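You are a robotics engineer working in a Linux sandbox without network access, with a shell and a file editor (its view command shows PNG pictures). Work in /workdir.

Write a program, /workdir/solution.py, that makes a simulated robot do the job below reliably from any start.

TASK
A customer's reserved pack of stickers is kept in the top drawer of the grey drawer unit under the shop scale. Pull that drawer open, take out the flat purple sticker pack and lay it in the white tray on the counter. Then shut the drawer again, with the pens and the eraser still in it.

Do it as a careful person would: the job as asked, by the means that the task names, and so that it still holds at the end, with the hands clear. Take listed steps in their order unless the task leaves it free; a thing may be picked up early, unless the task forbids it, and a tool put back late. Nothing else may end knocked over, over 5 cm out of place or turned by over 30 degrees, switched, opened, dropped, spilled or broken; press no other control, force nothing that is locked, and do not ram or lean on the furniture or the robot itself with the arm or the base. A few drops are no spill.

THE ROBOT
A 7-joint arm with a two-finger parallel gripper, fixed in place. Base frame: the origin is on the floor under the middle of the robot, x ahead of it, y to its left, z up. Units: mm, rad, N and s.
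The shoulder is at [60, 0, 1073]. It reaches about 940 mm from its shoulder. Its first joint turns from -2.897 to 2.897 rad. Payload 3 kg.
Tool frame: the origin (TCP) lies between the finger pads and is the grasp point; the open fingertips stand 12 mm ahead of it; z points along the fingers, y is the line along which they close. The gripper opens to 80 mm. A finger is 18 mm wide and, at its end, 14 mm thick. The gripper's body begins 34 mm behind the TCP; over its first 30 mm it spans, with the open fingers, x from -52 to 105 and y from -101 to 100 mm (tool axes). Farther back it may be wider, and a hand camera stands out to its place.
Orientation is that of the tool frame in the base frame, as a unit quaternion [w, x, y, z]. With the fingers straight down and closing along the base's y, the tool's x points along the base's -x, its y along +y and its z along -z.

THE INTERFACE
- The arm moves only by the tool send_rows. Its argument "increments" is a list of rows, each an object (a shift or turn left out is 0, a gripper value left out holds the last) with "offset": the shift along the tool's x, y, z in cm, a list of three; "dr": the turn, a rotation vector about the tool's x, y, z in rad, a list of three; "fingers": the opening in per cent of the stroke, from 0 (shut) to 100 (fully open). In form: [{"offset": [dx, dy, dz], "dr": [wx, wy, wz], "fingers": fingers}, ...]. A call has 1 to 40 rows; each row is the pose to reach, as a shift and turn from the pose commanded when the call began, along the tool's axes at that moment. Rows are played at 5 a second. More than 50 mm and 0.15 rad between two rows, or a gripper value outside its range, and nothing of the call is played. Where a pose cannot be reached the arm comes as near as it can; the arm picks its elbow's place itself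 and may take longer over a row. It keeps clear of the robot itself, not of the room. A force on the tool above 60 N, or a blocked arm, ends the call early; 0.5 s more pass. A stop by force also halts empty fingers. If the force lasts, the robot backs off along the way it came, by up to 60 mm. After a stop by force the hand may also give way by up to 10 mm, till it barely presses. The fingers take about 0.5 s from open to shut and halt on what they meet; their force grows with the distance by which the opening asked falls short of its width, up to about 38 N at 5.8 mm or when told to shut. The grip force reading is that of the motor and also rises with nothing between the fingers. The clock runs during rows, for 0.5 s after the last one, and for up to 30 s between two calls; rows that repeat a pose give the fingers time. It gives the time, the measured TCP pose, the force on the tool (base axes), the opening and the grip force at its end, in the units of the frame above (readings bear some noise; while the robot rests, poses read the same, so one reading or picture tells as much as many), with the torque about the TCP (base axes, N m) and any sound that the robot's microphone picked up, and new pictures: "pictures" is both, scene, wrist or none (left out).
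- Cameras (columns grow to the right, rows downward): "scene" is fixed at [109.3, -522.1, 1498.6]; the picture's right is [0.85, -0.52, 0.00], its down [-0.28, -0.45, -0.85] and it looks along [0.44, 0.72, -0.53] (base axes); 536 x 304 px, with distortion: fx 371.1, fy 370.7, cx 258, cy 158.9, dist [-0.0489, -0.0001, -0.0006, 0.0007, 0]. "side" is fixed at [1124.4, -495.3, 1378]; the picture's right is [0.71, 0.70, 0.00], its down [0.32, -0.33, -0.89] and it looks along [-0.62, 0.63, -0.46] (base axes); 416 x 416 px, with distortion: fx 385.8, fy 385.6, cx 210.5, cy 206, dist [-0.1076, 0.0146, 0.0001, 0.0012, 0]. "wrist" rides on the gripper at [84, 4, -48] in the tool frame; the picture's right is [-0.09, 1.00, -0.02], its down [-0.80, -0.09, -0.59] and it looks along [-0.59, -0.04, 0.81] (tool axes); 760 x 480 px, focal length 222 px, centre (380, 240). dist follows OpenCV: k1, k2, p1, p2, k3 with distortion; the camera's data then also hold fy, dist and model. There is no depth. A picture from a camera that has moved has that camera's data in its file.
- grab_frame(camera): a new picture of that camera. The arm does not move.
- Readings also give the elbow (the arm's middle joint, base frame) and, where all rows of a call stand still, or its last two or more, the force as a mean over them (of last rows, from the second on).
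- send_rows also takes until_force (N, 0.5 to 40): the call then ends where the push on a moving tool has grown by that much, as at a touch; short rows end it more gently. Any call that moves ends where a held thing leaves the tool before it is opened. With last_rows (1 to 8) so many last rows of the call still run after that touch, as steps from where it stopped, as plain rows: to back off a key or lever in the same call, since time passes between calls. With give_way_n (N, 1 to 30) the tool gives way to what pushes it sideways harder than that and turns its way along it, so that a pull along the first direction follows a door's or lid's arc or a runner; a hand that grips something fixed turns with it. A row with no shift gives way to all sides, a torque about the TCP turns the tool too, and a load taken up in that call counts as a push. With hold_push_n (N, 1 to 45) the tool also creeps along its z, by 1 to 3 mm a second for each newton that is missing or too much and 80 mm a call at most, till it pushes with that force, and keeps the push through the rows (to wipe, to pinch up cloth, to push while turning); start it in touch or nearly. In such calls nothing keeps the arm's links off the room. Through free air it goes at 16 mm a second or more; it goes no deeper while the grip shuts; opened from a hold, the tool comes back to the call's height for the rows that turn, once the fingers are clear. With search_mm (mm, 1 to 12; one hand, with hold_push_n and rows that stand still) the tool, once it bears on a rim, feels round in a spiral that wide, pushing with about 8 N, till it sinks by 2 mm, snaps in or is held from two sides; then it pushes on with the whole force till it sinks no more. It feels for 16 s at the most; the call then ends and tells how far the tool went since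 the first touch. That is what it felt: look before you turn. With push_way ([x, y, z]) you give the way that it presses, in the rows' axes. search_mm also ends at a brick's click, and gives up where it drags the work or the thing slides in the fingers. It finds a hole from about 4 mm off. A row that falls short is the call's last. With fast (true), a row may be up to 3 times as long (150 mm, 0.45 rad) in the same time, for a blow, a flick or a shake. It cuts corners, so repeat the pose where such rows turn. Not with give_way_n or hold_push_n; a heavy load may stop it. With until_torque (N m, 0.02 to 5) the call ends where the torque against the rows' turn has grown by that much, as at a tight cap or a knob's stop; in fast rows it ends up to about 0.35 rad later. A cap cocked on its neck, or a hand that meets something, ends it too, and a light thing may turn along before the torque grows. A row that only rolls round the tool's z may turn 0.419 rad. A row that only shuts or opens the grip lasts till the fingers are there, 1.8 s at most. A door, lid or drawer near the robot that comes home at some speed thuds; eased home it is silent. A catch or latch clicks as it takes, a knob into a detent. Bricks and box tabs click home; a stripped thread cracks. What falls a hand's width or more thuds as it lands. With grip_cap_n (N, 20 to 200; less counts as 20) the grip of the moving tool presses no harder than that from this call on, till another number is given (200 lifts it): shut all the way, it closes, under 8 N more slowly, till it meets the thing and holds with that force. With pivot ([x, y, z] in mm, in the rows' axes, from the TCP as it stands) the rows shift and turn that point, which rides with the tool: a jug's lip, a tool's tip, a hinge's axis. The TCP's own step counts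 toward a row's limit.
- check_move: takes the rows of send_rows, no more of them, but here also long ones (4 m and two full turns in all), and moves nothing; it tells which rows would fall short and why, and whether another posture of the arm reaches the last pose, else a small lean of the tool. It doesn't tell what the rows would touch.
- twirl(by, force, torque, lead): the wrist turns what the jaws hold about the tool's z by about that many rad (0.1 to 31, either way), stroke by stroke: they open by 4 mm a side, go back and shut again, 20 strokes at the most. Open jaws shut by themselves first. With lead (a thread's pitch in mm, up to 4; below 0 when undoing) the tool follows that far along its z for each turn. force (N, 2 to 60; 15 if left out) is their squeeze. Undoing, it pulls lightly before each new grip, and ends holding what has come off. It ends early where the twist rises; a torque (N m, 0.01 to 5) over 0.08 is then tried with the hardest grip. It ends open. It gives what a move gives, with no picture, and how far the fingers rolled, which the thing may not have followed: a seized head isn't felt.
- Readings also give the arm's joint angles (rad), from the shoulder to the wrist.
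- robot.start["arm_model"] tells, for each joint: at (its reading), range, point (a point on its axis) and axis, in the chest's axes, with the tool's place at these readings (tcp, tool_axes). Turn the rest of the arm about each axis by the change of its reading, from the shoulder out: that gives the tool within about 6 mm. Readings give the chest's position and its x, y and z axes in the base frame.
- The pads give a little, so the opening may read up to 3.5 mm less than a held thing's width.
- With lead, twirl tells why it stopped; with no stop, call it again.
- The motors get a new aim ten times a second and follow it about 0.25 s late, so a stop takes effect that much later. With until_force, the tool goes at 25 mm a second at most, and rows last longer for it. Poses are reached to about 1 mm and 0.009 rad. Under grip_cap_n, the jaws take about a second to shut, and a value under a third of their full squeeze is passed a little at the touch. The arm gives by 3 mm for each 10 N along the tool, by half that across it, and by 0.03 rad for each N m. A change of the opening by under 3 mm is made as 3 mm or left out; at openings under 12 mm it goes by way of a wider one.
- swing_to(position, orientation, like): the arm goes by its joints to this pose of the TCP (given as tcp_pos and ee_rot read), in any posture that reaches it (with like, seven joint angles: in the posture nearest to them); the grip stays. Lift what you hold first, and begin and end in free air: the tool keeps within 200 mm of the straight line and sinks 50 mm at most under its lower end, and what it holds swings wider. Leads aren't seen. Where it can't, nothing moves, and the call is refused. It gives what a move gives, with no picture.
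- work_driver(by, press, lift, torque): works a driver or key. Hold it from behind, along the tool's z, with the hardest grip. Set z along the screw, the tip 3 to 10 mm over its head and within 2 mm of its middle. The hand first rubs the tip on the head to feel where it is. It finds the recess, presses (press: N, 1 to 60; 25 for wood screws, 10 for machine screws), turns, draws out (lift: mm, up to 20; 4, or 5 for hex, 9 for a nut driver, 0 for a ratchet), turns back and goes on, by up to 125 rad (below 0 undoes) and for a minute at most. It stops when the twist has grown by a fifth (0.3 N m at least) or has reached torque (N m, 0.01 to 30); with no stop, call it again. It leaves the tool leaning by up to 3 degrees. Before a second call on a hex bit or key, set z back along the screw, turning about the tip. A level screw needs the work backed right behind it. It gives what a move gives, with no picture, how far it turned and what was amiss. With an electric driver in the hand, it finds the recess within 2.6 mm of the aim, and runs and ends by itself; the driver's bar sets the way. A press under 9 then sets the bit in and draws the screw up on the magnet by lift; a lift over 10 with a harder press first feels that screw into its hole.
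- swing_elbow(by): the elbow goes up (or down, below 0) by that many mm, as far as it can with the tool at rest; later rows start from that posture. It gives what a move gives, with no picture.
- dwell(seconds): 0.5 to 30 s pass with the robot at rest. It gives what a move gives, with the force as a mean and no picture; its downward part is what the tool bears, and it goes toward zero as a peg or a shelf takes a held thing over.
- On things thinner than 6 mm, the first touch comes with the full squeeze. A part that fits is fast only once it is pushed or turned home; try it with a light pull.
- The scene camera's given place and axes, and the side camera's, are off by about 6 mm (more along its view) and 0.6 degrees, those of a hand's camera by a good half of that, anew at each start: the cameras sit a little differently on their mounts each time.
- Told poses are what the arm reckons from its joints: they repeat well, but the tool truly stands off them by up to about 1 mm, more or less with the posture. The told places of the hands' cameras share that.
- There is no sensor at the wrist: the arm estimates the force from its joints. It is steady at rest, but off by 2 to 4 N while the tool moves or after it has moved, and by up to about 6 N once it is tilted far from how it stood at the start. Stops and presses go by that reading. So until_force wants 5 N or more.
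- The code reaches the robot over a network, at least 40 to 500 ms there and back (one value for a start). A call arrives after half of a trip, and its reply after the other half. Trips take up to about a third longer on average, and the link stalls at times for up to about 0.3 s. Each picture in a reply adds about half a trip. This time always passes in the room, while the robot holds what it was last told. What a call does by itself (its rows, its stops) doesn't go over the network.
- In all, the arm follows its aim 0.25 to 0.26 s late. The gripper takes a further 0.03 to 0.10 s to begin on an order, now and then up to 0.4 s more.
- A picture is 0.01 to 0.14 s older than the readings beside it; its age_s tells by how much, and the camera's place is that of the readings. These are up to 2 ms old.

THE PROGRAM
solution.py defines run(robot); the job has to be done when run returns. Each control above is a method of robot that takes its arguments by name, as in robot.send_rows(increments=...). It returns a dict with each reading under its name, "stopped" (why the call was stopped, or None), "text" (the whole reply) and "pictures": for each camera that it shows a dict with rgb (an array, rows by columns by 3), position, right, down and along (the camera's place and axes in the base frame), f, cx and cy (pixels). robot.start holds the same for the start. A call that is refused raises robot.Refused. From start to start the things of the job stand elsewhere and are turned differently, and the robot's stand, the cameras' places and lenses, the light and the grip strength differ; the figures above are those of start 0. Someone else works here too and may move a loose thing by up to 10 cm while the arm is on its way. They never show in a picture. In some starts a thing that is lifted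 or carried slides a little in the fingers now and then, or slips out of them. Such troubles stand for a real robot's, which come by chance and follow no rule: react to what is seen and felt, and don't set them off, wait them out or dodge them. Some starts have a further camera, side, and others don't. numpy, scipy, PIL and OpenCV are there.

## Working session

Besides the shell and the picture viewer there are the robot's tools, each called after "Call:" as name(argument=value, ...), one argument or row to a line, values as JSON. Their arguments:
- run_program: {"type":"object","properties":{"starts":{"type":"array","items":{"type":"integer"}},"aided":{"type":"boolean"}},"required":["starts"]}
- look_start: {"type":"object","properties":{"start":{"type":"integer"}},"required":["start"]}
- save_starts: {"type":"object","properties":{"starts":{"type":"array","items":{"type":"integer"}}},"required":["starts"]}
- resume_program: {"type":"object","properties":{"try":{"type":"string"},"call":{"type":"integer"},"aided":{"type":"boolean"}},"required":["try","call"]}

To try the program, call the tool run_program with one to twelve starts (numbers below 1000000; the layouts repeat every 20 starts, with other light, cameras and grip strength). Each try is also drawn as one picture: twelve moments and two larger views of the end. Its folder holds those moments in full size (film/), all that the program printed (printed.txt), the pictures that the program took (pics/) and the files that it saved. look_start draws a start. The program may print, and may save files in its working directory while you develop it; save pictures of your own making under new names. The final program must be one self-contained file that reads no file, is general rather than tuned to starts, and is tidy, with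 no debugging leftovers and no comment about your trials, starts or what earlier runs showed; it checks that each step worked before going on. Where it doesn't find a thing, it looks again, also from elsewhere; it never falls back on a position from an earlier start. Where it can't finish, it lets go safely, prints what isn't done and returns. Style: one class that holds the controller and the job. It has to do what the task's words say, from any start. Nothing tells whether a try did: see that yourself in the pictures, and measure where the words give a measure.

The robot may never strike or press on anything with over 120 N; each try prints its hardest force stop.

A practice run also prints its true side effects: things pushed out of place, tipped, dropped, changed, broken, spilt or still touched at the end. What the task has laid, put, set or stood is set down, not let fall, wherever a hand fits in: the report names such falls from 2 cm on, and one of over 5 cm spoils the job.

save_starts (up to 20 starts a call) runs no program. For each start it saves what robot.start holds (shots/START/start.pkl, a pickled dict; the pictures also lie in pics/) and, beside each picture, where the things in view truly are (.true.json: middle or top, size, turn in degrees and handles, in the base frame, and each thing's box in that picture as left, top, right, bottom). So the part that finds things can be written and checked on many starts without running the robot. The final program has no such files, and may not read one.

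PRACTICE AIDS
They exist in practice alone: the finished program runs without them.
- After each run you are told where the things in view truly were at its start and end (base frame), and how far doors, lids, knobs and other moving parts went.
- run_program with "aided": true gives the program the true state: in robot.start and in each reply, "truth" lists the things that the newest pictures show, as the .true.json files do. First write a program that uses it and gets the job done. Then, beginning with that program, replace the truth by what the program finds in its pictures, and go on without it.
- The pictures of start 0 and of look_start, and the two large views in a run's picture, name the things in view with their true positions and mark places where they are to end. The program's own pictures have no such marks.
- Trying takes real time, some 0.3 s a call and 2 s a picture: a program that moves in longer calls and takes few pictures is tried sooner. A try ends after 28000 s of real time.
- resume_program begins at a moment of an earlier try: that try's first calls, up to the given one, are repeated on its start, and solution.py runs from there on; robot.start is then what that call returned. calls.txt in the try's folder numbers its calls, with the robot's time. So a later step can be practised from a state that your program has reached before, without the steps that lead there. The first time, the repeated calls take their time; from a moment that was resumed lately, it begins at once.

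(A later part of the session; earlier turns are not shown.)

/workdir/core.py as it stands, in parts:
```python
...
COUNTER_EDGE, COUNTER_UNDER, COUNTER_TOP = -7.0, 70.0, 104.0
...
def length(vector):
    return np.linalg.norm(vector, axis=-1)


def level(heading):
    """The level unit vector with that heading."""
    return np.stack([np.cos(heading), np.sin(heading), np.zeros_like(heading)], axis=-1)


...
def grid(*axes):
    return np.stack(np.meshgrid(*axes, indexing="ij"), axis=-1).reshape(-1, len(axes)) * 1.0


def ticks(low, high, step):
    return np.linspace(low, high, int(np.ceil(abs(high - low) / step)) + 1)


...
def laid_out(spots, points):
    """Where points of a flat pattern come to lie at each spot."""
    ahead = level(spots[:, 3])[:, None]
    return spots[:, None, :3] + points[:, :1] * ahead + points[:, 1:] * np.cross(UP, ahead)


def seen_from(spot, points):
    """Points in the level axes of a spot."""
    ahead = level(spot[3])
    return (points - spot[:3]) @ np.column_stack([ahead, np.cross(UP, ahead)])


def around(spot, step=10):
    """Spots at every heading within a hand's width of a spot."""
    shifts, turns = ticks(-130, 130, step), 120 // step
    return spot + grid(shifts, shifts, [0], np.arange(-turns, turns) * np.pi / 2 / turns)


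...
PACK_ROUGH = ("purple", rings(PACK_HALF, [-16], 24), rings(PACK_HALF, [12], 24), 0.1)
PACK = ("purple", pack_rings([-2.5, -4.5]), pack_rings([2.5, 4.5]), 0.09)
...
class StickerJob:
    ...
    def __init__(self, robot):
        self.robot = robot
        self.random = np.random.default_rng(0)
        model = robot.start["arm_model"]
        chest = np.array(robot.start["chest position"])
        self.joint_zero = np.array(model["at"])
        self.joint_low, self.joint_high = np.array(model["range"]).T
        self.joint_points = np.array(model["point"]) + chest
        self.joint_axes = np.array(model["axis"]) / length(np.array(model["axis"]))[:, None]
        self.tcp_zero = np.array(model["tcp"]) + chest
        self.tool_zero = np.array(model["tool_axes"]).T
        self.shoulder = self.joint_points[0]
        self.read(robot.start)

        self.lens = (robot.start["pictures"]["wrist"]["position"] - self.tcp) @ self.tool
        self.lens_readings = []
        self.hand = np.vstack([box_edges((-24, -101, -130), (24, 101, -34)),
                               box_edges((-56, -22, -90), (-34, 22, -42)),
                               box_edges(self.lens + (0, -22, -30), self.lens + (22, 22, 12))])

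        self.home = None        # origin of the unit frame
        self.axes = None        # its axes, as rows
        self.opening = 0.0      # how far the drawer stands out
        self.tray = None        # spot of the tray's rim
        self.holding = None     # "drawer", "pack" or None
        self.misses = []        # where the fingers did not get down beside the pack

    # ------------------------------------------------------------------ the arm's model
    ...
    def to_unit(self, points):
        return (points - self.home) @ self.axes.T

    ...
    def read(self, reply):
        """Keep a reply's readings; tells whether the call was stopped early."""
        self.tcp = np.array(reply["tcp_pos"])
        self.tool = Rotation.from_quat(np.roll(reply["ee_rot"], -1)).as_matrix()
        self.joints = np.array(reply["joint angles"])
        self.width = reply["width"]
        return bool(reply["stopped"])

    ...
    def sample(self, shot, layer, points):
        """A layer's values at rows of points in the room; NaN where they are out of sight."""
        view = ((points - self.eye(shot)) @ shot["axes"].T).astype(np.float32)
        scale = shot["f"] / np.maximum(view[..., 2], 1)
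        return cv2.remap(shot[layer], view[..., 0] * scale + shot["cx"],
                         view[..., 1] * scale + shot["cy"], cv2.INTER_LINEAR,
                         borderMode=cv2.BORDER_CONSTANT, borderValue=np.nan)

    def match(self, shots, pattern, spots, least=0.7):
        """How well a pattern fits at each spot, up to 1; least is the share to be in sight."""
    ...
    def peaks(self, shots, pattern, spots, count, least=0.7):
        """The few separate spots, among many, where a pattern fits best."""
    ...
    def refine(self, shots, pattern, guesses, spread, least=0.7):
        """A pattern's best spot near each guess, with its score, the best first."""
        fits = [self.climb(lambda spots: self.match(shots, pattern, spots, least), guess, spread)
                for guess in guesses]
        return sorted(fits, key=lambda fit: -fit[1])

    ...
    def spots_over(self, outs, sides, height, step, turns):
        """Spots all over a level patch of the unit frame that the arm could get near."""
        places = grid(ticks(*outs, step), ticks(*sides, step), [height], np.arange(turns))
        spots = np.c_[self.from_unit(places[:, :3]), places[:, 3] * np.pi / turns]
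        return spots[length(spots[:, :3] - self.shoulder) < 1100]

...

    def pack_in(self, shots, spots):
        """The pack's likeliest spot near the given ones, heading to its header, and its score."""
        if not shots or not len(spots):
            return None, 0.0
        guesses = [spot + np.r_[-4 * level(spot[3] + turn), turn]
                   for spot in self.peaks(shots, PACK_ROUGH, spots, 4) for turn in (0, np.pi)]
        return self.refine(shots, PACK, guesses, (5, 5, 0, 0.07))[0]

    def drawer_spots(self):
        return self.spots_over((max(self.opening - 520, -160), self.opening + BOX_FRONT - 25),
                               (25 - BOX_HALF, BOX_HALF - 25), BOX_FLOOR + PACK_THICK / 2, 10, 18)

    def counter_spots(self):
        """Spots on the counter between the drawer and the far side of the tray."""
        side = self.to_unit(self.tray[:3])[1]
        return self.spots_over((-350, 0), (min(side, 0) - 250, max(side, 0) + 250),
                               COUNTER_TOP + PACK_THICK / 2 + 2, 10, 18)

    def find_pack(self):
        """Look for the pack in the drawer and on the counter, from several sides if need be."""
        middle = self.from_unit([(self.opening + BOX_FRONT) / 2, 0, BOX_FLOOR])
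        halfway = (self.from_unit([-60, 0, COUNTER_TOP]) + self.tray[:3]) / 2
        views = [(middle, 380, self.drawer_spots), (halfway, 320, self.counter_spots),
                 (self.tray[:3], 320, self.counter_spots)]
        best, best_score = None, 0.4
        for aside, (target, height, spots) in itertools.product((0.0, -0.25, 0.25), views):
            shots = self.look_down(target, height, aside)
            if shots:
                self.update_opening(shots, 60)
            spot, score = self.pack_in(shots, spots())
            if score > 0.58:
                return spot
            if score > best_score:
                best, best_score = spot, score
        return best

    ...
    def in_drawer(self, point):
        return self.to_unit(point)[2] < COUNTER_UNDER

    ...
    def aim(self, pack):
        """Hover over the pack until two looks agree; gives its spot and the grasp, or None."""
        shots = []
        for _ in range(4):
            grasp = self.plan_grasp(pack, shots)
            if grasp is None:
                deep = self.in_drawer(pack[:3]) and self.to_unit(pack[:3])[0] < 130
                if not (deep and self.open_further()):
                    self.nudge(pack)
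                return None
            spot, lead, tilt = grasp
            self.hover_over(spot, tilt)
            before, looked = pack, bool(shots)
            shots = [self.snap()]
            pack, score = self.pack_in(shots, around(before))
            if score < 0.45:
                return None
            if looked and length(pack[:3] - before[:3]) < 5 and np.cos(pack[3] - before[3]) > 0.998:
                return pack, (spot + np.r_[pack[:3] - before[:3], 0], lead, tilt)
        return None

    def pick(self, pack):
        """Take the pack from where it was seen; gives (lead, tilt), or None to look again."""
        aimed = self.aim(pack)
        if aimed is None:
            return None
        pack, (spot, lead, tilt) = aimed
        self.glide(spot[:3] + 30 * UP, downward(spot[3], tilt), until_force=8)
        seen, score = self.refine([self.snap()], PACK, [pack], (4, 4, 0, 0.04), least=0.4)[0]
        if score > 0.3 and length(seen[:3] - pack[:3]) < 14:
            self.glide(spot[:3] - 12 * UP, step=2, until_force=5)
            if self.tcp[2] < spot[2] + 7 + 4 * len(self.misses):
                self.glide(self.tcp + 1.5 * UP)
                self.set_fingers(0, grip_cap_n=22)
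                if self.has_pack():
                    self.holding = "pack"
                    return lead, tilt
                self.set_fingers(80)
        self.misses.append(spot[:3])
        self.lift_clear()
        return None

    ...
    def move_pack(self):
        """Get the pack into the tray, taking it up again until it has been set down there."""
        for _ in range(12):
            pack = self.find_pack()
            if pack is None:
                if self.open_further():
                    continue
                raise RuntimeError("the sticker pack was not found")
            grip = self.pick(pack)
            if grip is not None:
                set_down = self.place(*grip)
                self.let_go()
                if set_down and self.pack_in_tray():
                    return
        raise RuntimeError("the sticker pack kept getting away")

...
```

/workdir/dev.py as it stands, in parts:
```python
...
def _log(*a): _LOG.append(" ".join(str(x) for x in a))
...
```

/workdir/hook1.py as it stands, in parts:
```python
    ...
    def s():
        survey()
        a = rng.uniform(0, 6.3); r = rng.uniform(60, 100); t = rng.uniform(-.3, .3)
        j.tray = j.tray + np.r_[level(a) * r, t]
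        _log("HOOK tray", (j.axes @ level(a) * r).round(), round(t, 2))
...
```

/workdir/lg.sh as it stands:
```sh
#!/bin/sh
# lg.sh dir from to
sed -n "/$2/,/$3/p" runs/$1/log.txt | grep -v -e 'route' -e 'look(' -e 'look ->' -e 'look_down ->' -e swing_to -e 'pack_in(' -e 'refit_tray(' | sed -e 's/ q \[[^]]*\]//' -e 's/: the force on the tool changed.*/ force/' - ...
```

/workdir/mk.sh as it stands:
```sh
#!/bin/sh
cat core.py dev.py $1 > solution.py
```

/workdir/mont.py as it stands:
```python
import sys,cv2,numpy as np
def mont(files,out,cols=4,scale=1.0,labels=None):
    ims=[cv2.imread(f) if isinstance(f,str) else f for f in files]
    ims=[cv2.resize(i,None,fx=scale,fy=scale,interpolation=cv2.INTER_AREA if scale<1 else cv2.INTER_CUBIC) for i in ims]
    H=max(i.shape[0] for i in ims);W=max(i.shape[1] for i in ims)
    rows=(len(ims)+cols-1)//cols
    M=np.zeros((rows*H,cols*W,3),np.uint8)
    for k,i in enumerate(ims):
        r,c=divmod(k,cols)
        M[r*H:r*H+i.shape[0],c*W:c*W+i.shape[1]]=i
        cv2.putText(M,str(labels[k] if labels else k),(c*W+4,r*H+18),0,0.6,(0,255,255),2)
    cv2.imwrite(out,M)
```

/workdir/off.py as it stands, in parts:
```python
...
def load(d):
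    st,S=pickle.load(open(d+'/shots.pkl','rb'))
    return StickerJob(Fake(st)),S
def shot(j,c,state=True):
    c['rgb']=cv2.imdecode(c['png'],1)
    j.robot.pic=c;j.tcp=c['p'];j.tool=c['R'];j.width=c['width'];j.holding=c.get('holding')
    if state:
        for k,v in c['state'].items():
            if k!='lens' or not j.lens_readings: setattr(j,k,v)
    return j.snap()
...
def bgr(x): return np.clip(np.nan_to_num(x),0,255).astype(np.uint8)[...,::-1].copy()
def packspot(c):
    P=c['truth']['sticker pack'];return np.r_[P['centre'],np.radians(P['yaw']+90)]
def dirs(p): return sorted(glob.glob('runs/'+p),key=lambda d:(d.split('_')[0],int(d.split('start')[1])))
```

View /workdir/runs/010_start25/film.png

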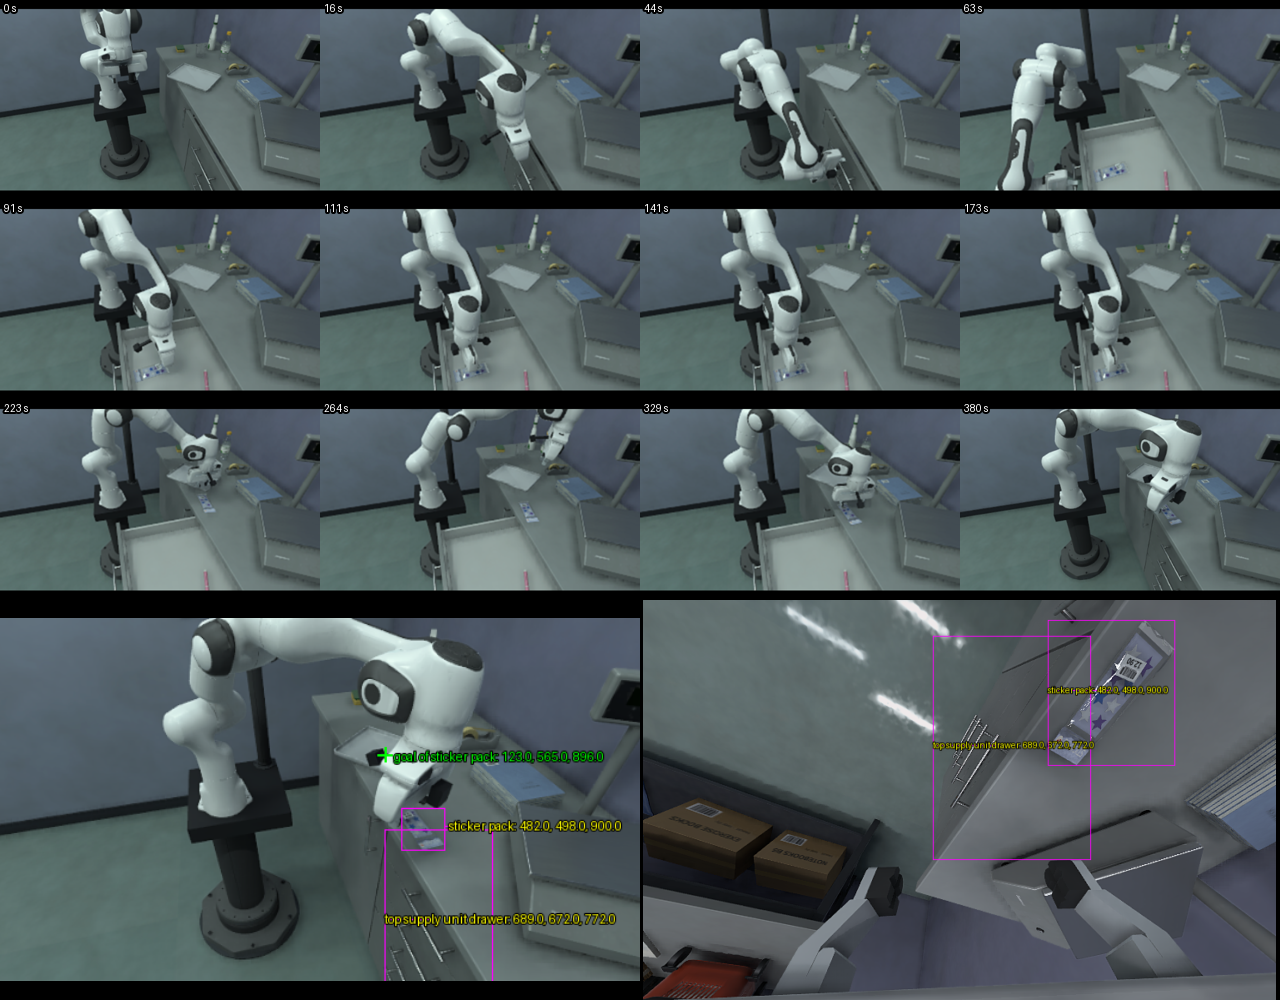

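```bash
cd /workdir && ./lg.sh 010_start25 '^find_pack' '^shut_drawer' | grep -v -e search -e update_opening | sed -n '1,36p'; echo ......;  ./lg.sh 010_start25 '^find_pack' '^shut_drawer' | grep -v -e search -e update_opening -e plan_grasp -e look_down | tail -n 92
```

```text
find_pack()
 look_down([689.27 233.78 754.18],380,0.00)
 #40 snap 10 
 pack_in -> [[645.64 143.71 761.18 4.81],0.61] u[278. -44. -29.] ERR [-0. -6.4] dz 1 yaw 2.5
find_pack -> [645.64 143.71 761.18 4.81] 
pick([645.64 143.71 761.18 4.81])
 aim([645.64 143.71 761.18 4.81])
 plan_grasp([645.64 143.71 761.18 4.81],[]) -> [[641.78 183.52 767.18 7.95],-40.00,0.00] 
 #42 snap 11 
 pack_in -> [[652.33 141.44 761.18 4.76],0.88] u[281. -37. -29.] ERR [2.6 0.2] dz 1 yaw -0.1
 plan_grasp([652.33 141.44 761.18 4.76],[shot]) -> [[650.31 181.39 767.18 7.9 ],-40.00,0.00] 
 #43 rows 2 {'until_force': 12} t=78 u [240.1 -38.7 107.1] w 79.8 F [0.4, 0.0, -0.1] 
 #44 snap 12 
 pack_in -> [[651.14 176.77 761.18 7.89],0.58] u[245. -38. -29.] ERR [-32.8 0.9] dz 1 yaw 179.1
 plan_grasp([651.14 176.77 761.18 7.89],[shot]) -> [[650.69 189.26 767.18 7.89],-12.50,0.00] 
 #45 rows 2 {'until_force': 12} t=80 u [233.4 -38.7 107.1] w 79.8 F [-1.3, -2.3, -0.9] 
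 #46 snap 13 
 pack_in -> [[652.46 141.83 761.18 11.04],0.88] u[280. -37. -29.] ERR [2.2 0.3] dz 1 yaw -0.3
 plan_grasp([652.46 141.83 761.18 11.04],[shot]) -> [[650.6 181.79 767.18 14.18],-40.00,0.00] 
 #47 rows 2 {'until_force': 12} t=82 u [241. -38.7 107.3] w 79.8 F [-0.7, -0.2, 1.1] 
 #48 snap 14 
 pack_in -> [[651.25 176.6 761.18 14.17],0.58] u[246. -38. -29.] ERR [-32.6 1. ] dz 1 yaw 179.0
 aim -> None 
pick -> None 
find_pack()
 look_down([689.27 233.78 754.18],380,0.00)
 #50 snap 15 
 pack_in -> [[646.18 143.59 761.18 4.81],0.62] u[279. -43. -29.] ERR [ 0.1 -5.8] dz 1 yaw 2.8
find_pack -> [646.18 143.59 761.18 4.81] 
pick([646.18 143.59 761.18 4.81])
 aim([646.18 143.59 761.18 4.81])
 plan_grasp([646.18 143.59 761.18 4.81],[]) -> [[642.15 183.38 767.18 7.95],-40.00,0.00] 
 #52 snap 16 
 pack_in -> [[652.61 141.79 761.18 4.76],0.88] u[280. -37. -29.] ERR [2.2 0.5] dz 1 yaw -0.5
 plan_grasp([652.61 141.79 761.18 4.76],[shot]) -> [[650.84 181.75 767.18 7.9 ],-40.00,0.00] 
 #53 rows 2 {'until_force': 12} t=89 u [240.3 -39.3 107.1] w 79.8 F [-1.2, 1.0, -0.8] 
......
find_pack()
 #141 snap 56 
 pack_in -> [[900.18 489.22 761.18 1.88],0.17] u[-67. 211. -29.] ERR [502.2 30.6] dz -139 yaw 114.8
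 #143 snap 57 
 pack_in -> [[395.58 518.89 903.18 6.16],0.69] u[ -97. -293. 113.] ERR [-2.3 -1.4] dz 3 yaw -0.1
find_pack -> [395.58 518.89 903.18 6.16] 
pick([395.58 518.89 903.18 6.16])
 aim([395.58 518.89 903.18 6.16])
 #145 snap 58 
 pack_in -> [[392.88 519.96 903.18 6.17],0.72] u[ -98. -296. 113.] ERR [-5.1 -0.7] dz 3 yaw 0.3
 #147 snap 59 
 pack_in -> [[391.26 520.91 903.18 6.16],0.70] u[ -99. -298. 113.] ERR [-6.8 0.1] dz 3 yaw 0.1
 aim -> [[391.26 520.91 903.18 6.16],[[351.53 525.55 909.18 6.17],40.00,0.00]] 
 #148 rows 20 {'until_force': 8} t=244 u [-103.7 -336.9 149.9] w 79.8 F [1.4, -0.6, 0.4] 
 #149 snap 60 
 #150 rows 22 {'until_force': 5} t=249 u [-103.6 -337.1 115.1] w 79.8 F [0.6, 0.6, 0.3] STOP stopped in row 20 force
 #151 rows 1 t=250 u [-104.1 -337.1 115.9] w 79.8 F [0.1, 0.0, -1.6] 
 #152 rows 3 {'grip_cap_n': 22} t=254 u [-104.1 -337.1 115.9] w 0.0 F [0.1, 0.0, -1.7] 
 #153 rows 3 t=255 u [-104.1 -337.2 115.9] w 79.8 F [0.1, 0.0, -1.7] 
 #154 rows 4 t=257 u [-103.6 -337.6 151.4] w 79.8 F [0.0, 1.0, 0.1] 
 #155 rows 6 t=259 u [-103.5 -338.2 259. ] w 79.8 F [-1.6, 0.5, 0.1] 
pick -> None 
find_pack()
 #157 snap 61 
 pack_in -> [[877.93 483.64 761.18 5.27],0.17] u[-61. 189. -29.] ERR [411. 33.] dz -139 yaw -50.9
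 #159 snap 62 
 pack_in -> [[463.58 505.59 903.18 6.25],0.54] u[ -84. -225. 113.] ERR [-3. 4.3] dz 3 yaw 5.1
 #161 snap 63 
 pack_in -> [[456.59 504.37 903.18 6.16],0.67] u[ -83. -232. 113.] ERR [-9.7 2.2] dz 3 yaw -0.2
find_pack -> [456.59 504.37 903.18 6.16] 
pick([456.59 504.37 903.18 6.16])
 aim([456.59 504.37 903.18 6.16])
 #163 snap 64 
 pack_in -> [[470.06 501.4 903.18 6.16],0.82] u[ -80. -219. 113.] ERR [4. 0.9] dz 3 yaw -0.2
 #165 snap 65 
 pack_in -> [[461.19 501.03 903.18 6.17],0.72] u[ -79. -228. 113.] ERR [-4.8 -0.6] dz 3 yaw 0.2
 #166 rows 2 {'until_force': 12} t=279 u [ -77.4 -216.1 249.2] w 79.8 F [-0.4, 0.7, 0.6] 
 #167 snap 66 
 pack_in -> [[461.08 500.86 903.18 6.16],0.74] u[ -79. -228. 113.] ERR [-4.9 -0.7] dz 3 yaw 0.0
 aim -> [[461.08 500.86 903.18 6.16],[[473.49 499.39 909.18 6.17],-12.50,0.00]] 
 #168 rows 21 {'until_force': 8} t=284 u [ -77.5 -215.9 148.9] w 79.8 F [0.1, -0.7, -0.8] 
 #169 snap 67 
 #170 rows 21 {'until_force': 5} t=288 u [ -77.9 -214.9 115. ] w 79.6 F [-0.2, -1.2, 1.5] STOP stopped in row 19 force
 #171 rows 1 t=289 u [ -77.9 -215.1 116.5] w 79.8 F [0.5, 0.9, -0.8] 
 #172 rows 3 {'grip_cap_n': 22} t=291 u [ -78. -215.3 116.5] w 58.7 F [0.3, -0.3, -0.2] 
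pick -> [-12.50,0.00] 
place(-12.50,0.00)
 #173 rows 4 t=293 u [ -77.7 -215.3 162.6] w 53.6 F [0.1, -1.3, -0.8] 
 carry([[ 69.98 652.87 952.64]],0.85,0.00)
 #174 rows 25 t=293 u [ -77.7 -215.3 162.8] w 42.1 F [0.1, -1.3, -0.5] STOP stopped in row 1: the held thing left the tool; the commanded pose is now the measured one
 #175 dwell {'seconds': 0.5} t=294 u [ -77.7 -215.2 162.9] w 7.6 F [0.1, -1.3, -0.5] 
 carry -> False 
place -> False 
let_go()
 #176 rows 3 t=296 u [ -77.7 -215.2 162.9] w 80.0 F [0.1, -1.3, -0.5] 
 #177 rows 4 t=298 u [ -77.4 -216. 197.6] w 80.0 F [-0.5, -0.4, -0.3] 
 #178 rows 4 t=299 u [ -77.2 -215.8 259.2] w 80.0 F [-0.9, 0.6, 0.0] 
let_go -> None 
find_pack()
 #180 snap 68 
 pack_in -> [[868.41 425.39 761.18 3.49],0.17] u[ -3. 179. -29.] ERR [407. -29.2] dz -139 yaw -153.0
 #182 snap 69 
 pack_in -> [[925.07 413.81 903.18 3.21],0.54] u[ 9. 236. 113.] ERR [464.6 -33.8] dz 3 yaw -169.0
 #184 snap 70 
 pack_in -> [[460.41 506.19 903.18 6.16],0.65] u[ -84. -228. 113.] ERR [-7.8 1.2] dz 3 yaw -0.2
find_pack -> [460.41 506.19 903.18 6.16] 
pick([460.41 506.19 903.18 6.16])
 aim([460.41 506.19 903.18 6.16])
 #186 snap 71 
 pack_in -> [[472.23 504.12 903.18 6.16],0.82] u[ -82. -217. 113.] ERR [4.2 0.6] dz 3 yaw -0.1
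 #187 rows 1 {'until_force': 12} t=313 u [ -82.3 -219.6 249.3] w 80.0 F [-0.8, 1.6, 2.5] 
 #188 snap 72 
 pack_in -> [[472.47 504.41 903.18 6.16],0.81] u[ -83. -216. 113.] ERR [4.4 0.9] dz 3 yaw -0.2
 aim -> [[472.47 504.41 903.18 6.16],[[469.99 504.72 909.18 9.3 ],-2.50,0.00]] 
 #189 rows 21 {'until_force': 8} t=318 u [ -82.4 -218.9 148.3] w 80.0 F [-1.0, 0.9, 0.7] 
 #190 snap 73 
 #191 rows 21 {'until_force': 5} t=323 u [ -82.6 -218.9 115. ] w 80.0 F [0.3, -0.5, 0.4] STOP stopped in row 20 force
 #192 rows 1 t=324 u [ -82.6 -218.8 116.4] w 80.0 F [-0.1, -2.3, 0.9] 
 #193 rows 3 {'grip_cap_n': 22} t=326 u [ -82.6 -218.8 116.4] w 58.9 F [0.0, -2.2, 0.8] 
pick -> [-2.50,0.00] 
place(-2.50,0.00)
 #194 rows 4 t=327 u [ -82.6 -219.2 162.7] w 47.4 F [-1.2, 0.7, 0.7] STOP stopped in row 4: the held thing left the tool; the commanded pose is now the measured one
place -> False 
let_go()
 #195 rows 3 t=329 u [ -82.6 -219.2 162.7] w 80.0 F [-1.1, 0.7, 0.8] 
 #196 rows 4 t=330 u [ -82.7 -219.1 197.8] w 80.0 F [-1.4, -0.7, -0.3] 
 #197 rows 4 t=332 u [ -82.1 -219.2 258.2] w 80.0 F [1.1, 0.1, 0.0] 
let_go -> None 
let_go()
 #198 rows 3 t=333 u [ -82.3 -219.3 258.7] w 80.0 F [0.8, -1.5, 0.8] 
let_go -> None 
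shut_drawer()
```

```bash
cd /workdir && cat > t11.py <<'E'
from off import *
j,S=load('runs/010_start25')
for c0 in S[:4]: shot(j,c0)
ims=[]
for k in (10,11,12,18,58,69):
    c=S[k];s=shot(j,c);P=packspot(c)
    sc=j.match([s],PACK,np.array([P,P+(0,0,0,np.pi)]))
    im=bgr(c['rgb']);im[np.isnan(s['light'])]//=2
    ims.append(im);print(k,sc,j.refine([s],PACK,[P],(3,3,0,0.03))[0][1])
mont(ims,'v/p.png',3,0.7)
E
python t11.py; ./lg.sh 010_start25 '^find_tray' '^find_tray ->' ; ./lg.sh 010_start21 '^find_tray' '^find_tray ->'
```

```text
10 [0.53 0.27] 0.6138241790061774
11 [0.84 0.38] 0.8751146183457486
12 [0.84 0.38] 0.8812455465627271
18 [0.85 0.38] 0.8790964525799418
58 [0.57 0.29] 0.7075822076132131
69 [0.44 0.26] 0.5376602882562682
find_tray([shot,shot,shot,shot])
 tray_in([shot,shot,shot,shot])
 search light 0.52 0.47
 search light 0.73 0.71
 search light 0.00 0.00
 search light 0.61 0.52
 tray_in -> [[813.47 516.87 910.64 0.04],[865.27 569.58 910.64 1.56]] 
 look_down([813.47 516.87 910.64],320)
 #17 snap 6 
 search light 0.53 0.42 0.36
 refit_tray -> False 
 look_down([865.27 569.58 910.64],320)
 #19 snap 7 
 search light 0.54 0.42 0.39
 refit_tray -> False 
 look_down([ 52.46 563.73 892.64],380)
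 #22 snap 8 
 tray_in([shot])
 search light 0.84 0.51
 tray_in -> [[121.58 564.85 910.64 0.67]] 
 look_down([121.58 564.85 910.64],320)
 #24 snap 9 
 search light 0.94 0.94 0.50
 refit_tray -> True ERR [ 0.5 -1.7] yaw 1.3
find_tray -> None 
find_tray([shot,shot,shot,shot])
 tray_in([shot,shot,shot,shot])
 search light 0.60 0.54
 search light 0.12 0.10
 search light 0.00 0.00
 search light 0.65 0.56
 tray_in -> [[326.77 704.32 912.79 -0.01],[402.21 672.14 912.79 -0.06]] 
 look_down([326.77 704.32 912.79],320)
 #17 snap 6 
 search light 0.37 0.37 0.36
 refit_tray -> False 
 look_down([402.21 672.14 912.79],320)
 #19 snap 7 
 search light 0.43 0.41 0.40
 refit_tray -> False 
 look_down([ 83.01 756.56 894.79],380)
 #21 snap 8 
 tray_in([shot])
 search light 0.98 0.98
 tray_in -> [[ 7.09 773.17 912.79 1.74]] 
 look_down([ 7.09 773.17 912.79],320)
 #23 snap 9 
 search light 0.97 0.97 0.57
 refit_tray -> True ERR [-0.4 0.7] yaw -1.0
find_tray -> None 
```

View /workdir/v/p.png

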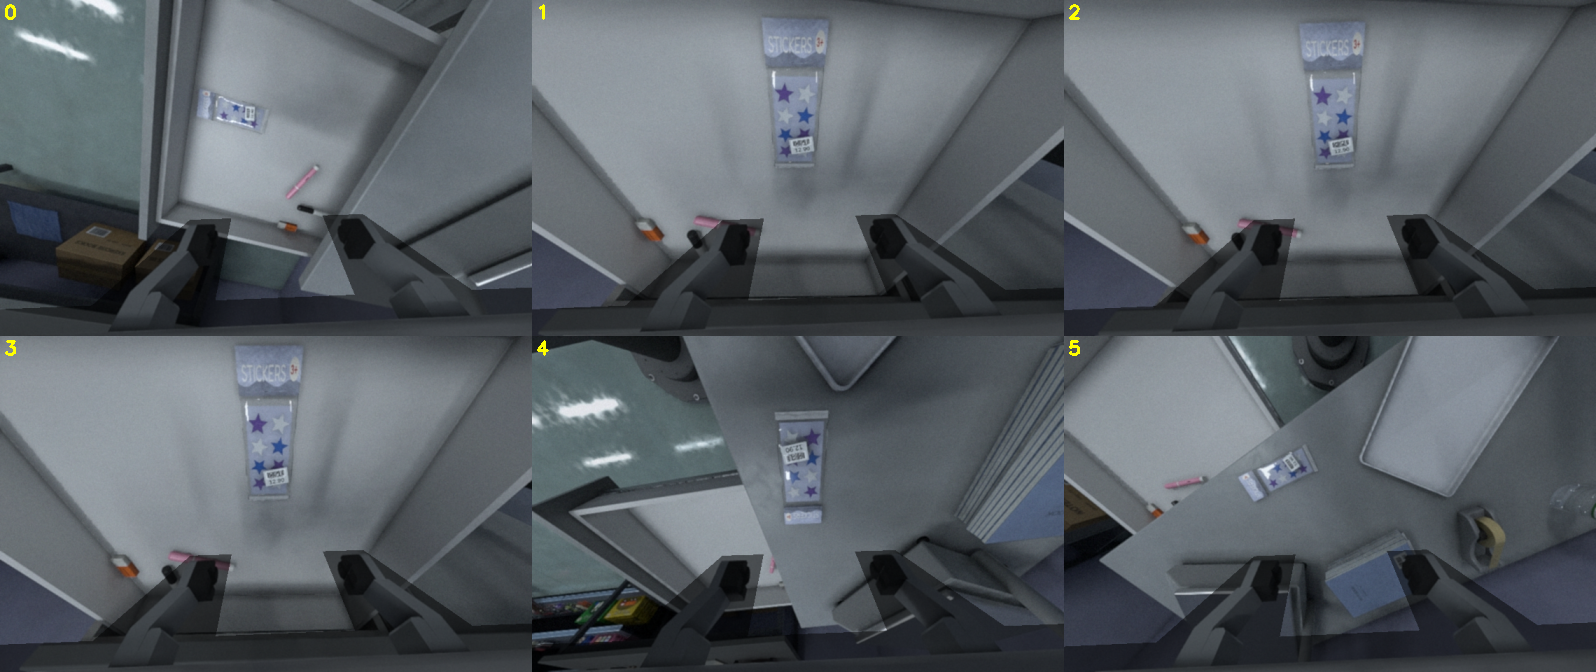

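```bash
cd /workdir && python - <<'E'
s=open('core.py').read()
def rep(a,b):
    global s
    assert s.count(a)==1,(s.count(a),a)
    s=s.replace(a,b)
rep('''        guesses = [spot + np.r_[-4 * level(spot[3] + turn), turn]
                   for spot in self.peaks(shots, PACK_ROUGH, spots, 4) for turn in (0, np.pi)]
        return self.refine(shots, PACK, guesses, (5, 5, 0, 0.07))[0]
''','''        steps = grid(ticks(-48, 48, 3), ticks(-9, 9, 3), ticks(-0.15, 0.15, 0.05), [0, np.pi])
        guesses = []
        for rough in self.peaks(shots, PACK_ROUGH, spots, 4):
            near = np.c_[laid_out(rough[None], steps[:, :2])[0], rough[3] + steps[:, 2:].sum(axis=1)]
            guesses += self.peaks(shots, PACK, near, 1)
        fits = [(spot, score - 0.08 * sum(length(spot[:3] - decoy) < 60 for decoy in decoys))
                for spot, score in self.refine(shots, PACK, guesses, (2, 2, 0, 0.03))]
        return max(fits, key=lambda fit: fit[1])
''')
rep('''    def pack_in(self, shots, spots):''','''    def pack_in(self, shots, spots, decoys=()):''')
rep('''            spot, score = self.pack_in(shots, spots())
''','''            spot, score = self.pack_in(shots, spots(), self.decoys)
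''')
rep('''        self.misses = []        # where the fingers did not get down beside the pack
''','''        self.decoys = []        # where a close look did not show the pack after all
        self.misses = []        # where the fingers did not get down beside the pack
''')
rep('''            if score < 0.45:
                return None
''','''            if score < 0.5:
                self.decoys.append(before[:3])
                return None
''')
rep('''        if score > 0.3 and length(seen[:3] - pack[:3]) < 14:
''','''        if score > 0.5 - 0.08 * len(self.misses) and length(seen[:3] - pack[:3]) < 12:
''')
rep("for _ in range(12):\n            pack = self.find_pack()","for _ in range(25):\n            pack = self.find_pack()")
open('core.py','w').write(s)
E
cat > t12.py <<'E'
from off import *
from multiprocessing import Pool
def one(d):
    j,S=load(d);out=[]
    for c0 in S[:4]: shot(j,c0)
    for k,c in enumerate(S):
        if 'sticker pack' not in c['truth'] or c['width']<75: continue
        tag=c['tag']
        P=packspot(c)
        if 'find_pack' in tag:
            s=shot(j,c);sp=j.drawer_spots() if j.in_drawer(P[:3]) else j.counter_spots();kind='far'
        elif tag.endswith('aim'): s=shot(j,c);kind='hover';P[2]=j.home[2]+(-29 if j.in_drawer(P[:3]) else 113);sp=around(P+np.r_[7,-4,0,0.05])
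        else: continue
        vis=np.isfinite(j.sample(s,'light',laid_out(P[None],PACK[1]))).mean()
        spot,score=j.pack_in([s],sp)
        e=seen_from(P,spot[:3]);y=np.degrees((spot[3]-P[3]+np.pi)%(2*np.pi)-np.pi)
        far=sp[length(sp[:,:2]-P[:2])>170]
        fs=j.pack_in([s],far)[1] if kind=='far' else 0
        out.append((d[5:],k,kind,vis,score,e,y,fs))
    return out
if __name__=='__main__':
    R=sum(Pool(8).map(one,dirs(sys.argv[1])),[])
    for kind in ('far','hover'):
        r=[x for x in R if x[2]==kind and x[3]>0.7]
        print(kind,len(r),'score',np.quantile([x[4] for x in r],[0,.05,.25,.5]),'err',np.quantile([np.abs(x[5]) for x in r],[.5,.9],axis=0).ravel(),'false',np.quantile([x[7] for x in r],[.5,.9,1]))
        for x in r:
            if length(x[5])>10 or abs(x[6])>6 or x[4]<0.56: print('  ',x[0],x[1],'vis %.2f score %.2f'%(x[3],x[4]),x[5],'%.0f'%x[6])
E
nproc; OMP_NUM_THREADS=1 python t12.py '0[01][0789]*'
```

```text
2
far 82 score [0.45 0.48 0.61 0.7 ] err [1.19 2.03 3.32 6.81] false [0.18 0.24 0.55]
   008_start16 7 vis 1.00 score 0.49 [1.19 1.49] -2
   008_start16 10 vis 1.00 score 0.48 [0.6  0.36] -0
   008_start16 13 vis 1.00 score 0.45 [0.73 1.5 ] -2
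   008_start16 16 vis 1.00 score 0.48 [0.77 1.18] -1
   008_start16 19 vis 1.00 score 0.49 [0.97 1.28] -1
   008_start16 22 vis 1.00 score 0.48 [0.95 1.69] -1
   008_start16 25 vis 1.00 score 0.48 [0.62 0.56] -1
   008_start16 28 vis 1.00 score 0.50 [1.1  1.56] -2
   008_start16 31 vis 1.00 score 0.50 [0.73 1.44] -1
   008_start16 34 vis 1.00 score 0.50 [0.98 1.57] -1
   009_start16 7 vis 1.00 score 0.49 [1.19 1.63] -2
   009_start16 18 vis 1.00 score 0.90 [-0.28  2.22] -180
   009_start16 19 vis 1.00 score 0.87 [-0.52  1.73] -180
   010_start23 15 vis 0.80 score 0.45 [-24.9  -12.84] -5
   010_start25 62 vis 1.00 score 0.54 [-2.95  4.18] 5
   010_start25 68 vis 0.80 score 0.85 [  0.81 -10.79] 1
   010_start25 69 vis 1.00 score 0.55 [464.87 -33.89] -169
hover 86 score [0.7  0.73 0.86 0.88] err [2.35 0.52 3.76 1.21] false [0. 0. 0.]
   009_start16 20 vis 1.00 score 0.94 [-0.01  0.23] 180
   009_start16 21 vis 1.00 score 0.93 [ 0.19 -0.21] 180
```

```bash
cd /workdir && python - <<'E'
s=open('core.py').read()
def rep(a,b):
    global s
    assert s.count(a)==1,(s.count(a),a)
    s=s.replace(a,b)
rep('''        return self.spots_over((-350, 0), (min(side, 0) - 250, max(side, 0) + 250),
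''','''        return self.spots_over((-350, COUNTER_EDGE), (0, side + 250 * np.sign(side)),
''')
open('core.py','w').write(s)
E
cat > hook2.py <<'E'
def HOOK(j):
    rng = np.random.default_rng(int(abs(j.robot.start["pictures"]["wrist"]["rgb"].astype(int).sum())))
    follow = j.follow; left = [3]
    def f(poses, width=None, **k):
        if j.robot.stack and j.robot.stack[-1] == "carry" and left[0] and width is None:
            left[0] -= 1
            P = j.to_unit(np.array([p for p, _ in poses]))
            if P[0, 0] > 0 and left[0]: n = np.abs(P[:, 0] - rng.uniform(-50, 110)).argmin()
            else: n = int(len(poses) * rng.uniform(0.35, 0.85))
            stopped = follow(poses[:n + 1])
            _log("HOOK drop", j.to_unit(j.tcp).round())
            follow([(j.tcp, j.tool)] * 3, 80)
            return True
        return follow(poses, width, **k)
    j.follow = f
E
./mk.sh hook2.py
```

```text
(no output)
```

Call:
run_program(
  starts=[25,26,27,28,29,30,31,32],
  aided=true,
)

```text
start 25: the program ran to its end; ended at 324 s after 163 calls; force stops 0; side effects: none; picture: runs/011_start25/film.png
truly, at the start (base frame, mm): top supply unit drawer middle [689.0, 617.0, 772.0], slid to 54.8 (shut 0.0, open 475.0); sticker pack middle [651.0, 537.0, 760.0], turned -177.0 degrees; weighing tray top [123.0, 565.0, 896.0], turned -142.0 degrees
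truly, at the end (base frame, mm): top supply unit drawer middle [689.0, 672.0, 772.0], slid to 0.0 (shut 0.0, open 475.0); sticker pack middle [119.0, 573.0, 904.0], turned -51.0 degrees; weighing tray top [123.0, 565.0, 896.0], turned -142.0 degrees
truly, parts that move: top supply unit drawer slides from 0 (shut) to 475 (open) mm: 54.8 at the start, -0 to 448.5 on the way, 0 at the end; second supply unit drawer slides from 0 (shut) to 475 (open) mm: 0 at the start, 0 to 0 on the way, 0 at the end; shop scale tare button slides from 0 (shut) to 2 (open) mm: -0 at the start, -0 to -0 on the way, -0 at the end; third supply unit drawer slides from 0 (shut) to 475 (open) mm: 0 at the start, 0 to 0 on the way, 0 at the end; supply cupboard door turns from 0 (shut) to 108 (open) degrees: 0 at the start, 0 to 0 on the way, 0 at the end

start 26: the program ran to its end; ended at 872 s after 448 calls; force stops 0; side effects: sticker pack was let fall 3 cm into its place; picture: runs/011_start26/film.png
truly, at the start (base frame, mm): top supply unit drawer middle [786.0, 587.0, 777.0], slid to 0.0 (shut 0.0, open 475.0); weighing tray top [394.0, 787.0, 901.0], turned 41.0 degrees
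truly, at the end (base frame, mm): top supply unit drawer middle [786.0, 587.0, 777.0], slid to 0.0 (shut 0.0, open 475.0); sticker pack middle [526.0, 527.0, 905.0], turned 74.0 degrees; weighing tray top [394.0, 787.0, 901.0], turned 41.0 degrees; shop scale tare button middle [771.0, 528.0, 962.0], slid to -0.0 (shut 0.0, open 2.0); shop scale middle [911.0, 596.0, 1108.0], turned -87.0 degrees
truly, parts that move: top supply unit drawer slides from 0 (shut) to 475 (open) mm: 0 at the start, 0 to 445 on the way, 0 at the end; shop scale tare button slides from 0 (shut) to 2 (open) mm: -0 at the start, -0 to -0 on the way, -0 at the end; second supply unit drawer slides from 0 (shut) to 475 (open) mm: 0 at the start, 0 to 0 on the way, 0 at the end; third supply unit drawer slides from 0 (shut) to 475 (open) mm: 0 at the start, 0 to 0 on the way, 0 at the end
Not done: laying the sticker pack in the tray (the sticker pack kept getting away).

start 27: the program ran to its end; ended at 306 s after 136 calls; force stops 0; side effects: none; picture: runs/011_start27/film.png
truly, at the start (base frame, mm): top supply unit drawer middle [829.0, -394.0, 780.0], slid to 0.0 (shut 0.0, open 475.0); weighing tray top [700.0, 34.0, 904.0], turned -99.0 degrees
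truly, at the end (base frame, mm): top supply unit drawer middle [829.0, -394.0, 780.0], slid to 0.0 (shut 0.0, open 475.0); sticker pack middle [686.0, 35.0, 912.0], turned -9.0 degrees; weighing tray top [701.0, 33.0, 904.0], turned -99.0 degrees; shop scale tare button middle [823.0, -589.0, 965.0], slid to -0.0 (shut 0.0, open 2.0); shop scale middle [918.0, -466.0, 1111.0], turned -61.0 degrees
truly, parts that move: top supply unit drawer slides from 0 (shut) to 475 (open) mm: 0 at the start, 0 to 445.9 on the way, 0 at the end; shop scale tare button slides from 0 (shut) to 2 (open) mm: -0 at the start, -0 to -0 on the way, -0 at the end; second supply unit drawer slides from 0 (shut) to 475 (open) mm: 0 at the start, 0 to 0 on the way, 0 at the end; third supply unit drawer slides from 0 (shut) to 475 (open) mm: 0 at the start, 0 to 0 on the way, 0 at the end

start 28: the program ran to its end; ended at 150 s after 68 calls; force stops 0; side effects: bag stickers was dropped, not set down; picture: runs/011_start28/film.png
truly, at the start (base frame, mm): top supply unit drawer middle [723.0, 555.0, 774.0], slid to 0.0 (shut 0.0, open 475.0); weighing tray top [293.0, 784.0, 898.0], turned -74.0 degrees
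truly, at the end (base frame, mm): top supply unit drawer middle [723.0, 555.0, 774.0], slid to 0.0 (shut 0.0, open 475.0); weighing tray top [293.0, 784.0, 898.0], turned -74.0 degrees; shop scale tare button middle [872.0, 419.0, 960.0], slid to -0.0 (shut 0.0, open 2.0); shop scale middle [856.0, 574.0, 1105.0], turned -17.0 degrees
truly, parts that move: top supply unit drawer slides from 0 (shut) to 475 (open) mm: 0 at the start, 0 to 389.6 on the way, 0 at the end; shop scale tare button slides from 0 (shut) to 2 (open) mm: -0 at the start, -0 to -0 on the way, -0 at the end; second supply unit drawer slides from 0 (shut) to 475 (open) mm: 0 at the start, 0 to 0 on the way, 0 at the end; third supply unit drawer slides from 0 (shut) to 475 (open) mm: 0 at the start, 0 to 0 on the way, 0 at the end
Not done: laying the sticker pack in the tray (no grasp takes the sticker pack from where it lies to the tray).

start 29: the program ran to its end; ended at 439 s after 181 calls; force stops 0; side effects: bag stickers was dropped, not set down; picture: runs/011_start29/film.png
truly, at the start (base frame, mm): top supply unit drawer middle [766.0, 272.0, 782.0], slid to 0.0 (shut 0.0, open 475.0); weighing tray top [369.0, 575.0, 906.0], turned 157.0 degrees; weighing tray middle [369.0, 575.0, 912.0], turned 157.0 degrees; shop scale tare button middle [736.0, 208.0, 967.0], slid to -0.0 (shut 0.0, open 2.0); small notebook pack of five middle [718.0, 580.0, 948.0], turned -129.0 degrees; small notebook pack of five middle [717.0, 585.0, 918.0], turned -127.0 degrees
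truly, at the end (base frame, mm): top supply unit drawer middle [766.0, 272.0, 782.0], slid to 0.1 (shut 0.0, open 475.0); sticker pack middle [366.0, 563.0, 914.0], turned -114.0 degrees; weighing tray top [369.0, 575.0, 906.0], turned 157.0 degrees; shop scale tare button middle [736.0, 208.0, 967.0], slid to -0.0 (shut 0.0, open 2.0); shop scale middle [880.0, 266.0, 1113.0], turned -91.0 degrees
truly, parts that move: top supply unit drawer slides from 0 (shut) to 475 (open) mm: 0 at the start, 0 to 301.5 on the way, 0.1 at the end; shop scale tare button slides from 0 (shut) to 2 (open) mm: -0 at the start, -0 to -0 on the way, -0 at the end; second supply unit drawer slides from 0 (shut) to 475 (open) mm: 0 at the start, 0 to 0 on the way, 0 at the end; third supply unit drawer slides from 0 (shut) to 475 (open) mm: 0 at the start, 0 to 0 on the way, 0 at the end

start 30: the program ran to its end; ended at 251 s after 143 calls; force stops 0; side effects: none; picture: runs/011_start30/film.png
truly, at the start (base frame, mm): top supply unit drawer middle [688.0, 482.0, 779.0], slid to 39.8 (shut 0.0, open 475.0); weighing tray top [281.0, 776.0, 903.0], turned -57.0 degrees
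truly, at the end (base frame, mm): top supply unit drawer middle [471.0, 245.0, 779.0], slid to 361.4 (shut 0.0, open 475.0); sticker pack middle [277.0, 758.0, 911.0], turned -146.0 degrees; weighing tray top [289.0, 781.0, 903.0], turned -56.0 degrees; highlighter middle [558.0, 306.0, 769.0], turned -63.0 degrees; eraser middle [686.0, 213.0, 766.0], turned -132.0 degrees
truly, parts that move: top supply unit drawer slides from 0 (shut) to 475 (open) mm: 39.8 at the start, 39.8 to 362.6 on the way, 361.4 at the end; second supply unit drawer slides from 0 (shut) to 475 (open) mm: 0 at the start, 0 to 0 on the way, 0 at the end; third supply unit drawer slides from 0 (shut) to 475 (open) mm: 0 at the start, 0 to 0 on the way, 0 at the end
Not done: shutting the drawer (the fingers did not keep hold of the drawer's panel).

start 31: the program ran to its end; ended at 415 s after 184 calls; force stops 0; side effects: bag stickers was dropped, not set down; picture: runs/011_start31/film.png
truly, at the start (base frame, mm): top supply unit drawer middle [894.0, 380.0, 786.0], slid to 27.4 (shut 0.0, open 475.0); weighing tray top [578.0, 599.0, 910.0], turned 114.0 degrees
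truly, at the end (base frame, mm): top supply unit drawer middle [916.0, 397.0, 786.0], slid to 0.0 (shut 0.0, open 475.0); sticker pack middle [574.0, 593.0, 918.0], turned -156.0 degrees; weighing tray top [578.0, 599.0, 910.0], turned 114.0 degrees; shop scale tare button middle [951.0, 266.0, 971.0], slid to -0.0 (shut 0.0, open 2.0); shop scale middle [1033.0, 398.0, 1117.0], turned -55.0 degrees; weighing tray middle [578.0, 599.0, 916.0], turned 114.0 degrees
truly, parts that move: top supply unit drawer slides from 0 (shut) to 475 (open) mm: 27.4 at the start, -0 to 442.7 on the way, 0 at the end; shop scale tare button slides from 0 (shut) to 2 (open) mm: -0 at the start, -0 to -0 on the way, -0 at the end; second supply unit drawer slides from 0 (shut) to 475 (open) mm: 0 at the start, 0 to 0 on the way, 0 at the end; third supply unit drawer slides from 0 (shut) to 475 (open) mm: 0 at the start, 0 to 0 on the way, 0 at the end

start 32: the program ran to its end; ended at 320 s after 158 calls; force stops 0; side effects: none; picture: runs/011_start32/film.png
truly, at the start (base frame, mm): top supply unit drawer middle [617.0, 674.0, 770.0], slid to 0.0 (shut 0.0, open 475.0); weighing tray top [255.0, 587.0, 894.0], turned 154.0 degrees; weighing tray middle [255.0, 587.0, 900.0], turned 154.0 degrees
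truly, at the end (base frame, mm): top supply unit drawer middle [617.0, 674.0, 770.0], slid to 0.0 (shut 0.0, open 475.0); sticker pack middle [248.0, 576.0, 902.0], turned -115.0 degrees; weighing tray top [255.0, 587.0, 894.0], turned 154.0 degrees; shop scale tare button middle [767.0, 625.0, 955.0], slid to -0.0 (shut 0.0, open 2.0); shop scale middle [705.0, 768.0, 1101.0], turned 1.0 degrees; weighing tray middle [255.0, 587.0, 900.0], turned 154.0 degrees
truly, parts that move: top supply unit drawer slides from 0 (shut) to 475 (open) mm: 0 at the start, 0 to 444.8 on the way, 0 at the end; shop scale tare button slides from 0 (shut) to 2 (open) mm: -0 at the start, -0 to -0 on the way, -0 at the end; second supply unit drawer slides from 0 (shut) to 475 (open) mm: 0 at the start, 0 to 0 on the way, 0 at the end; third supply unit drawer slides from 0 (shut) to 475 (open) mm: 0 at the start, 0 to 0 on the way, 0 at the end
```

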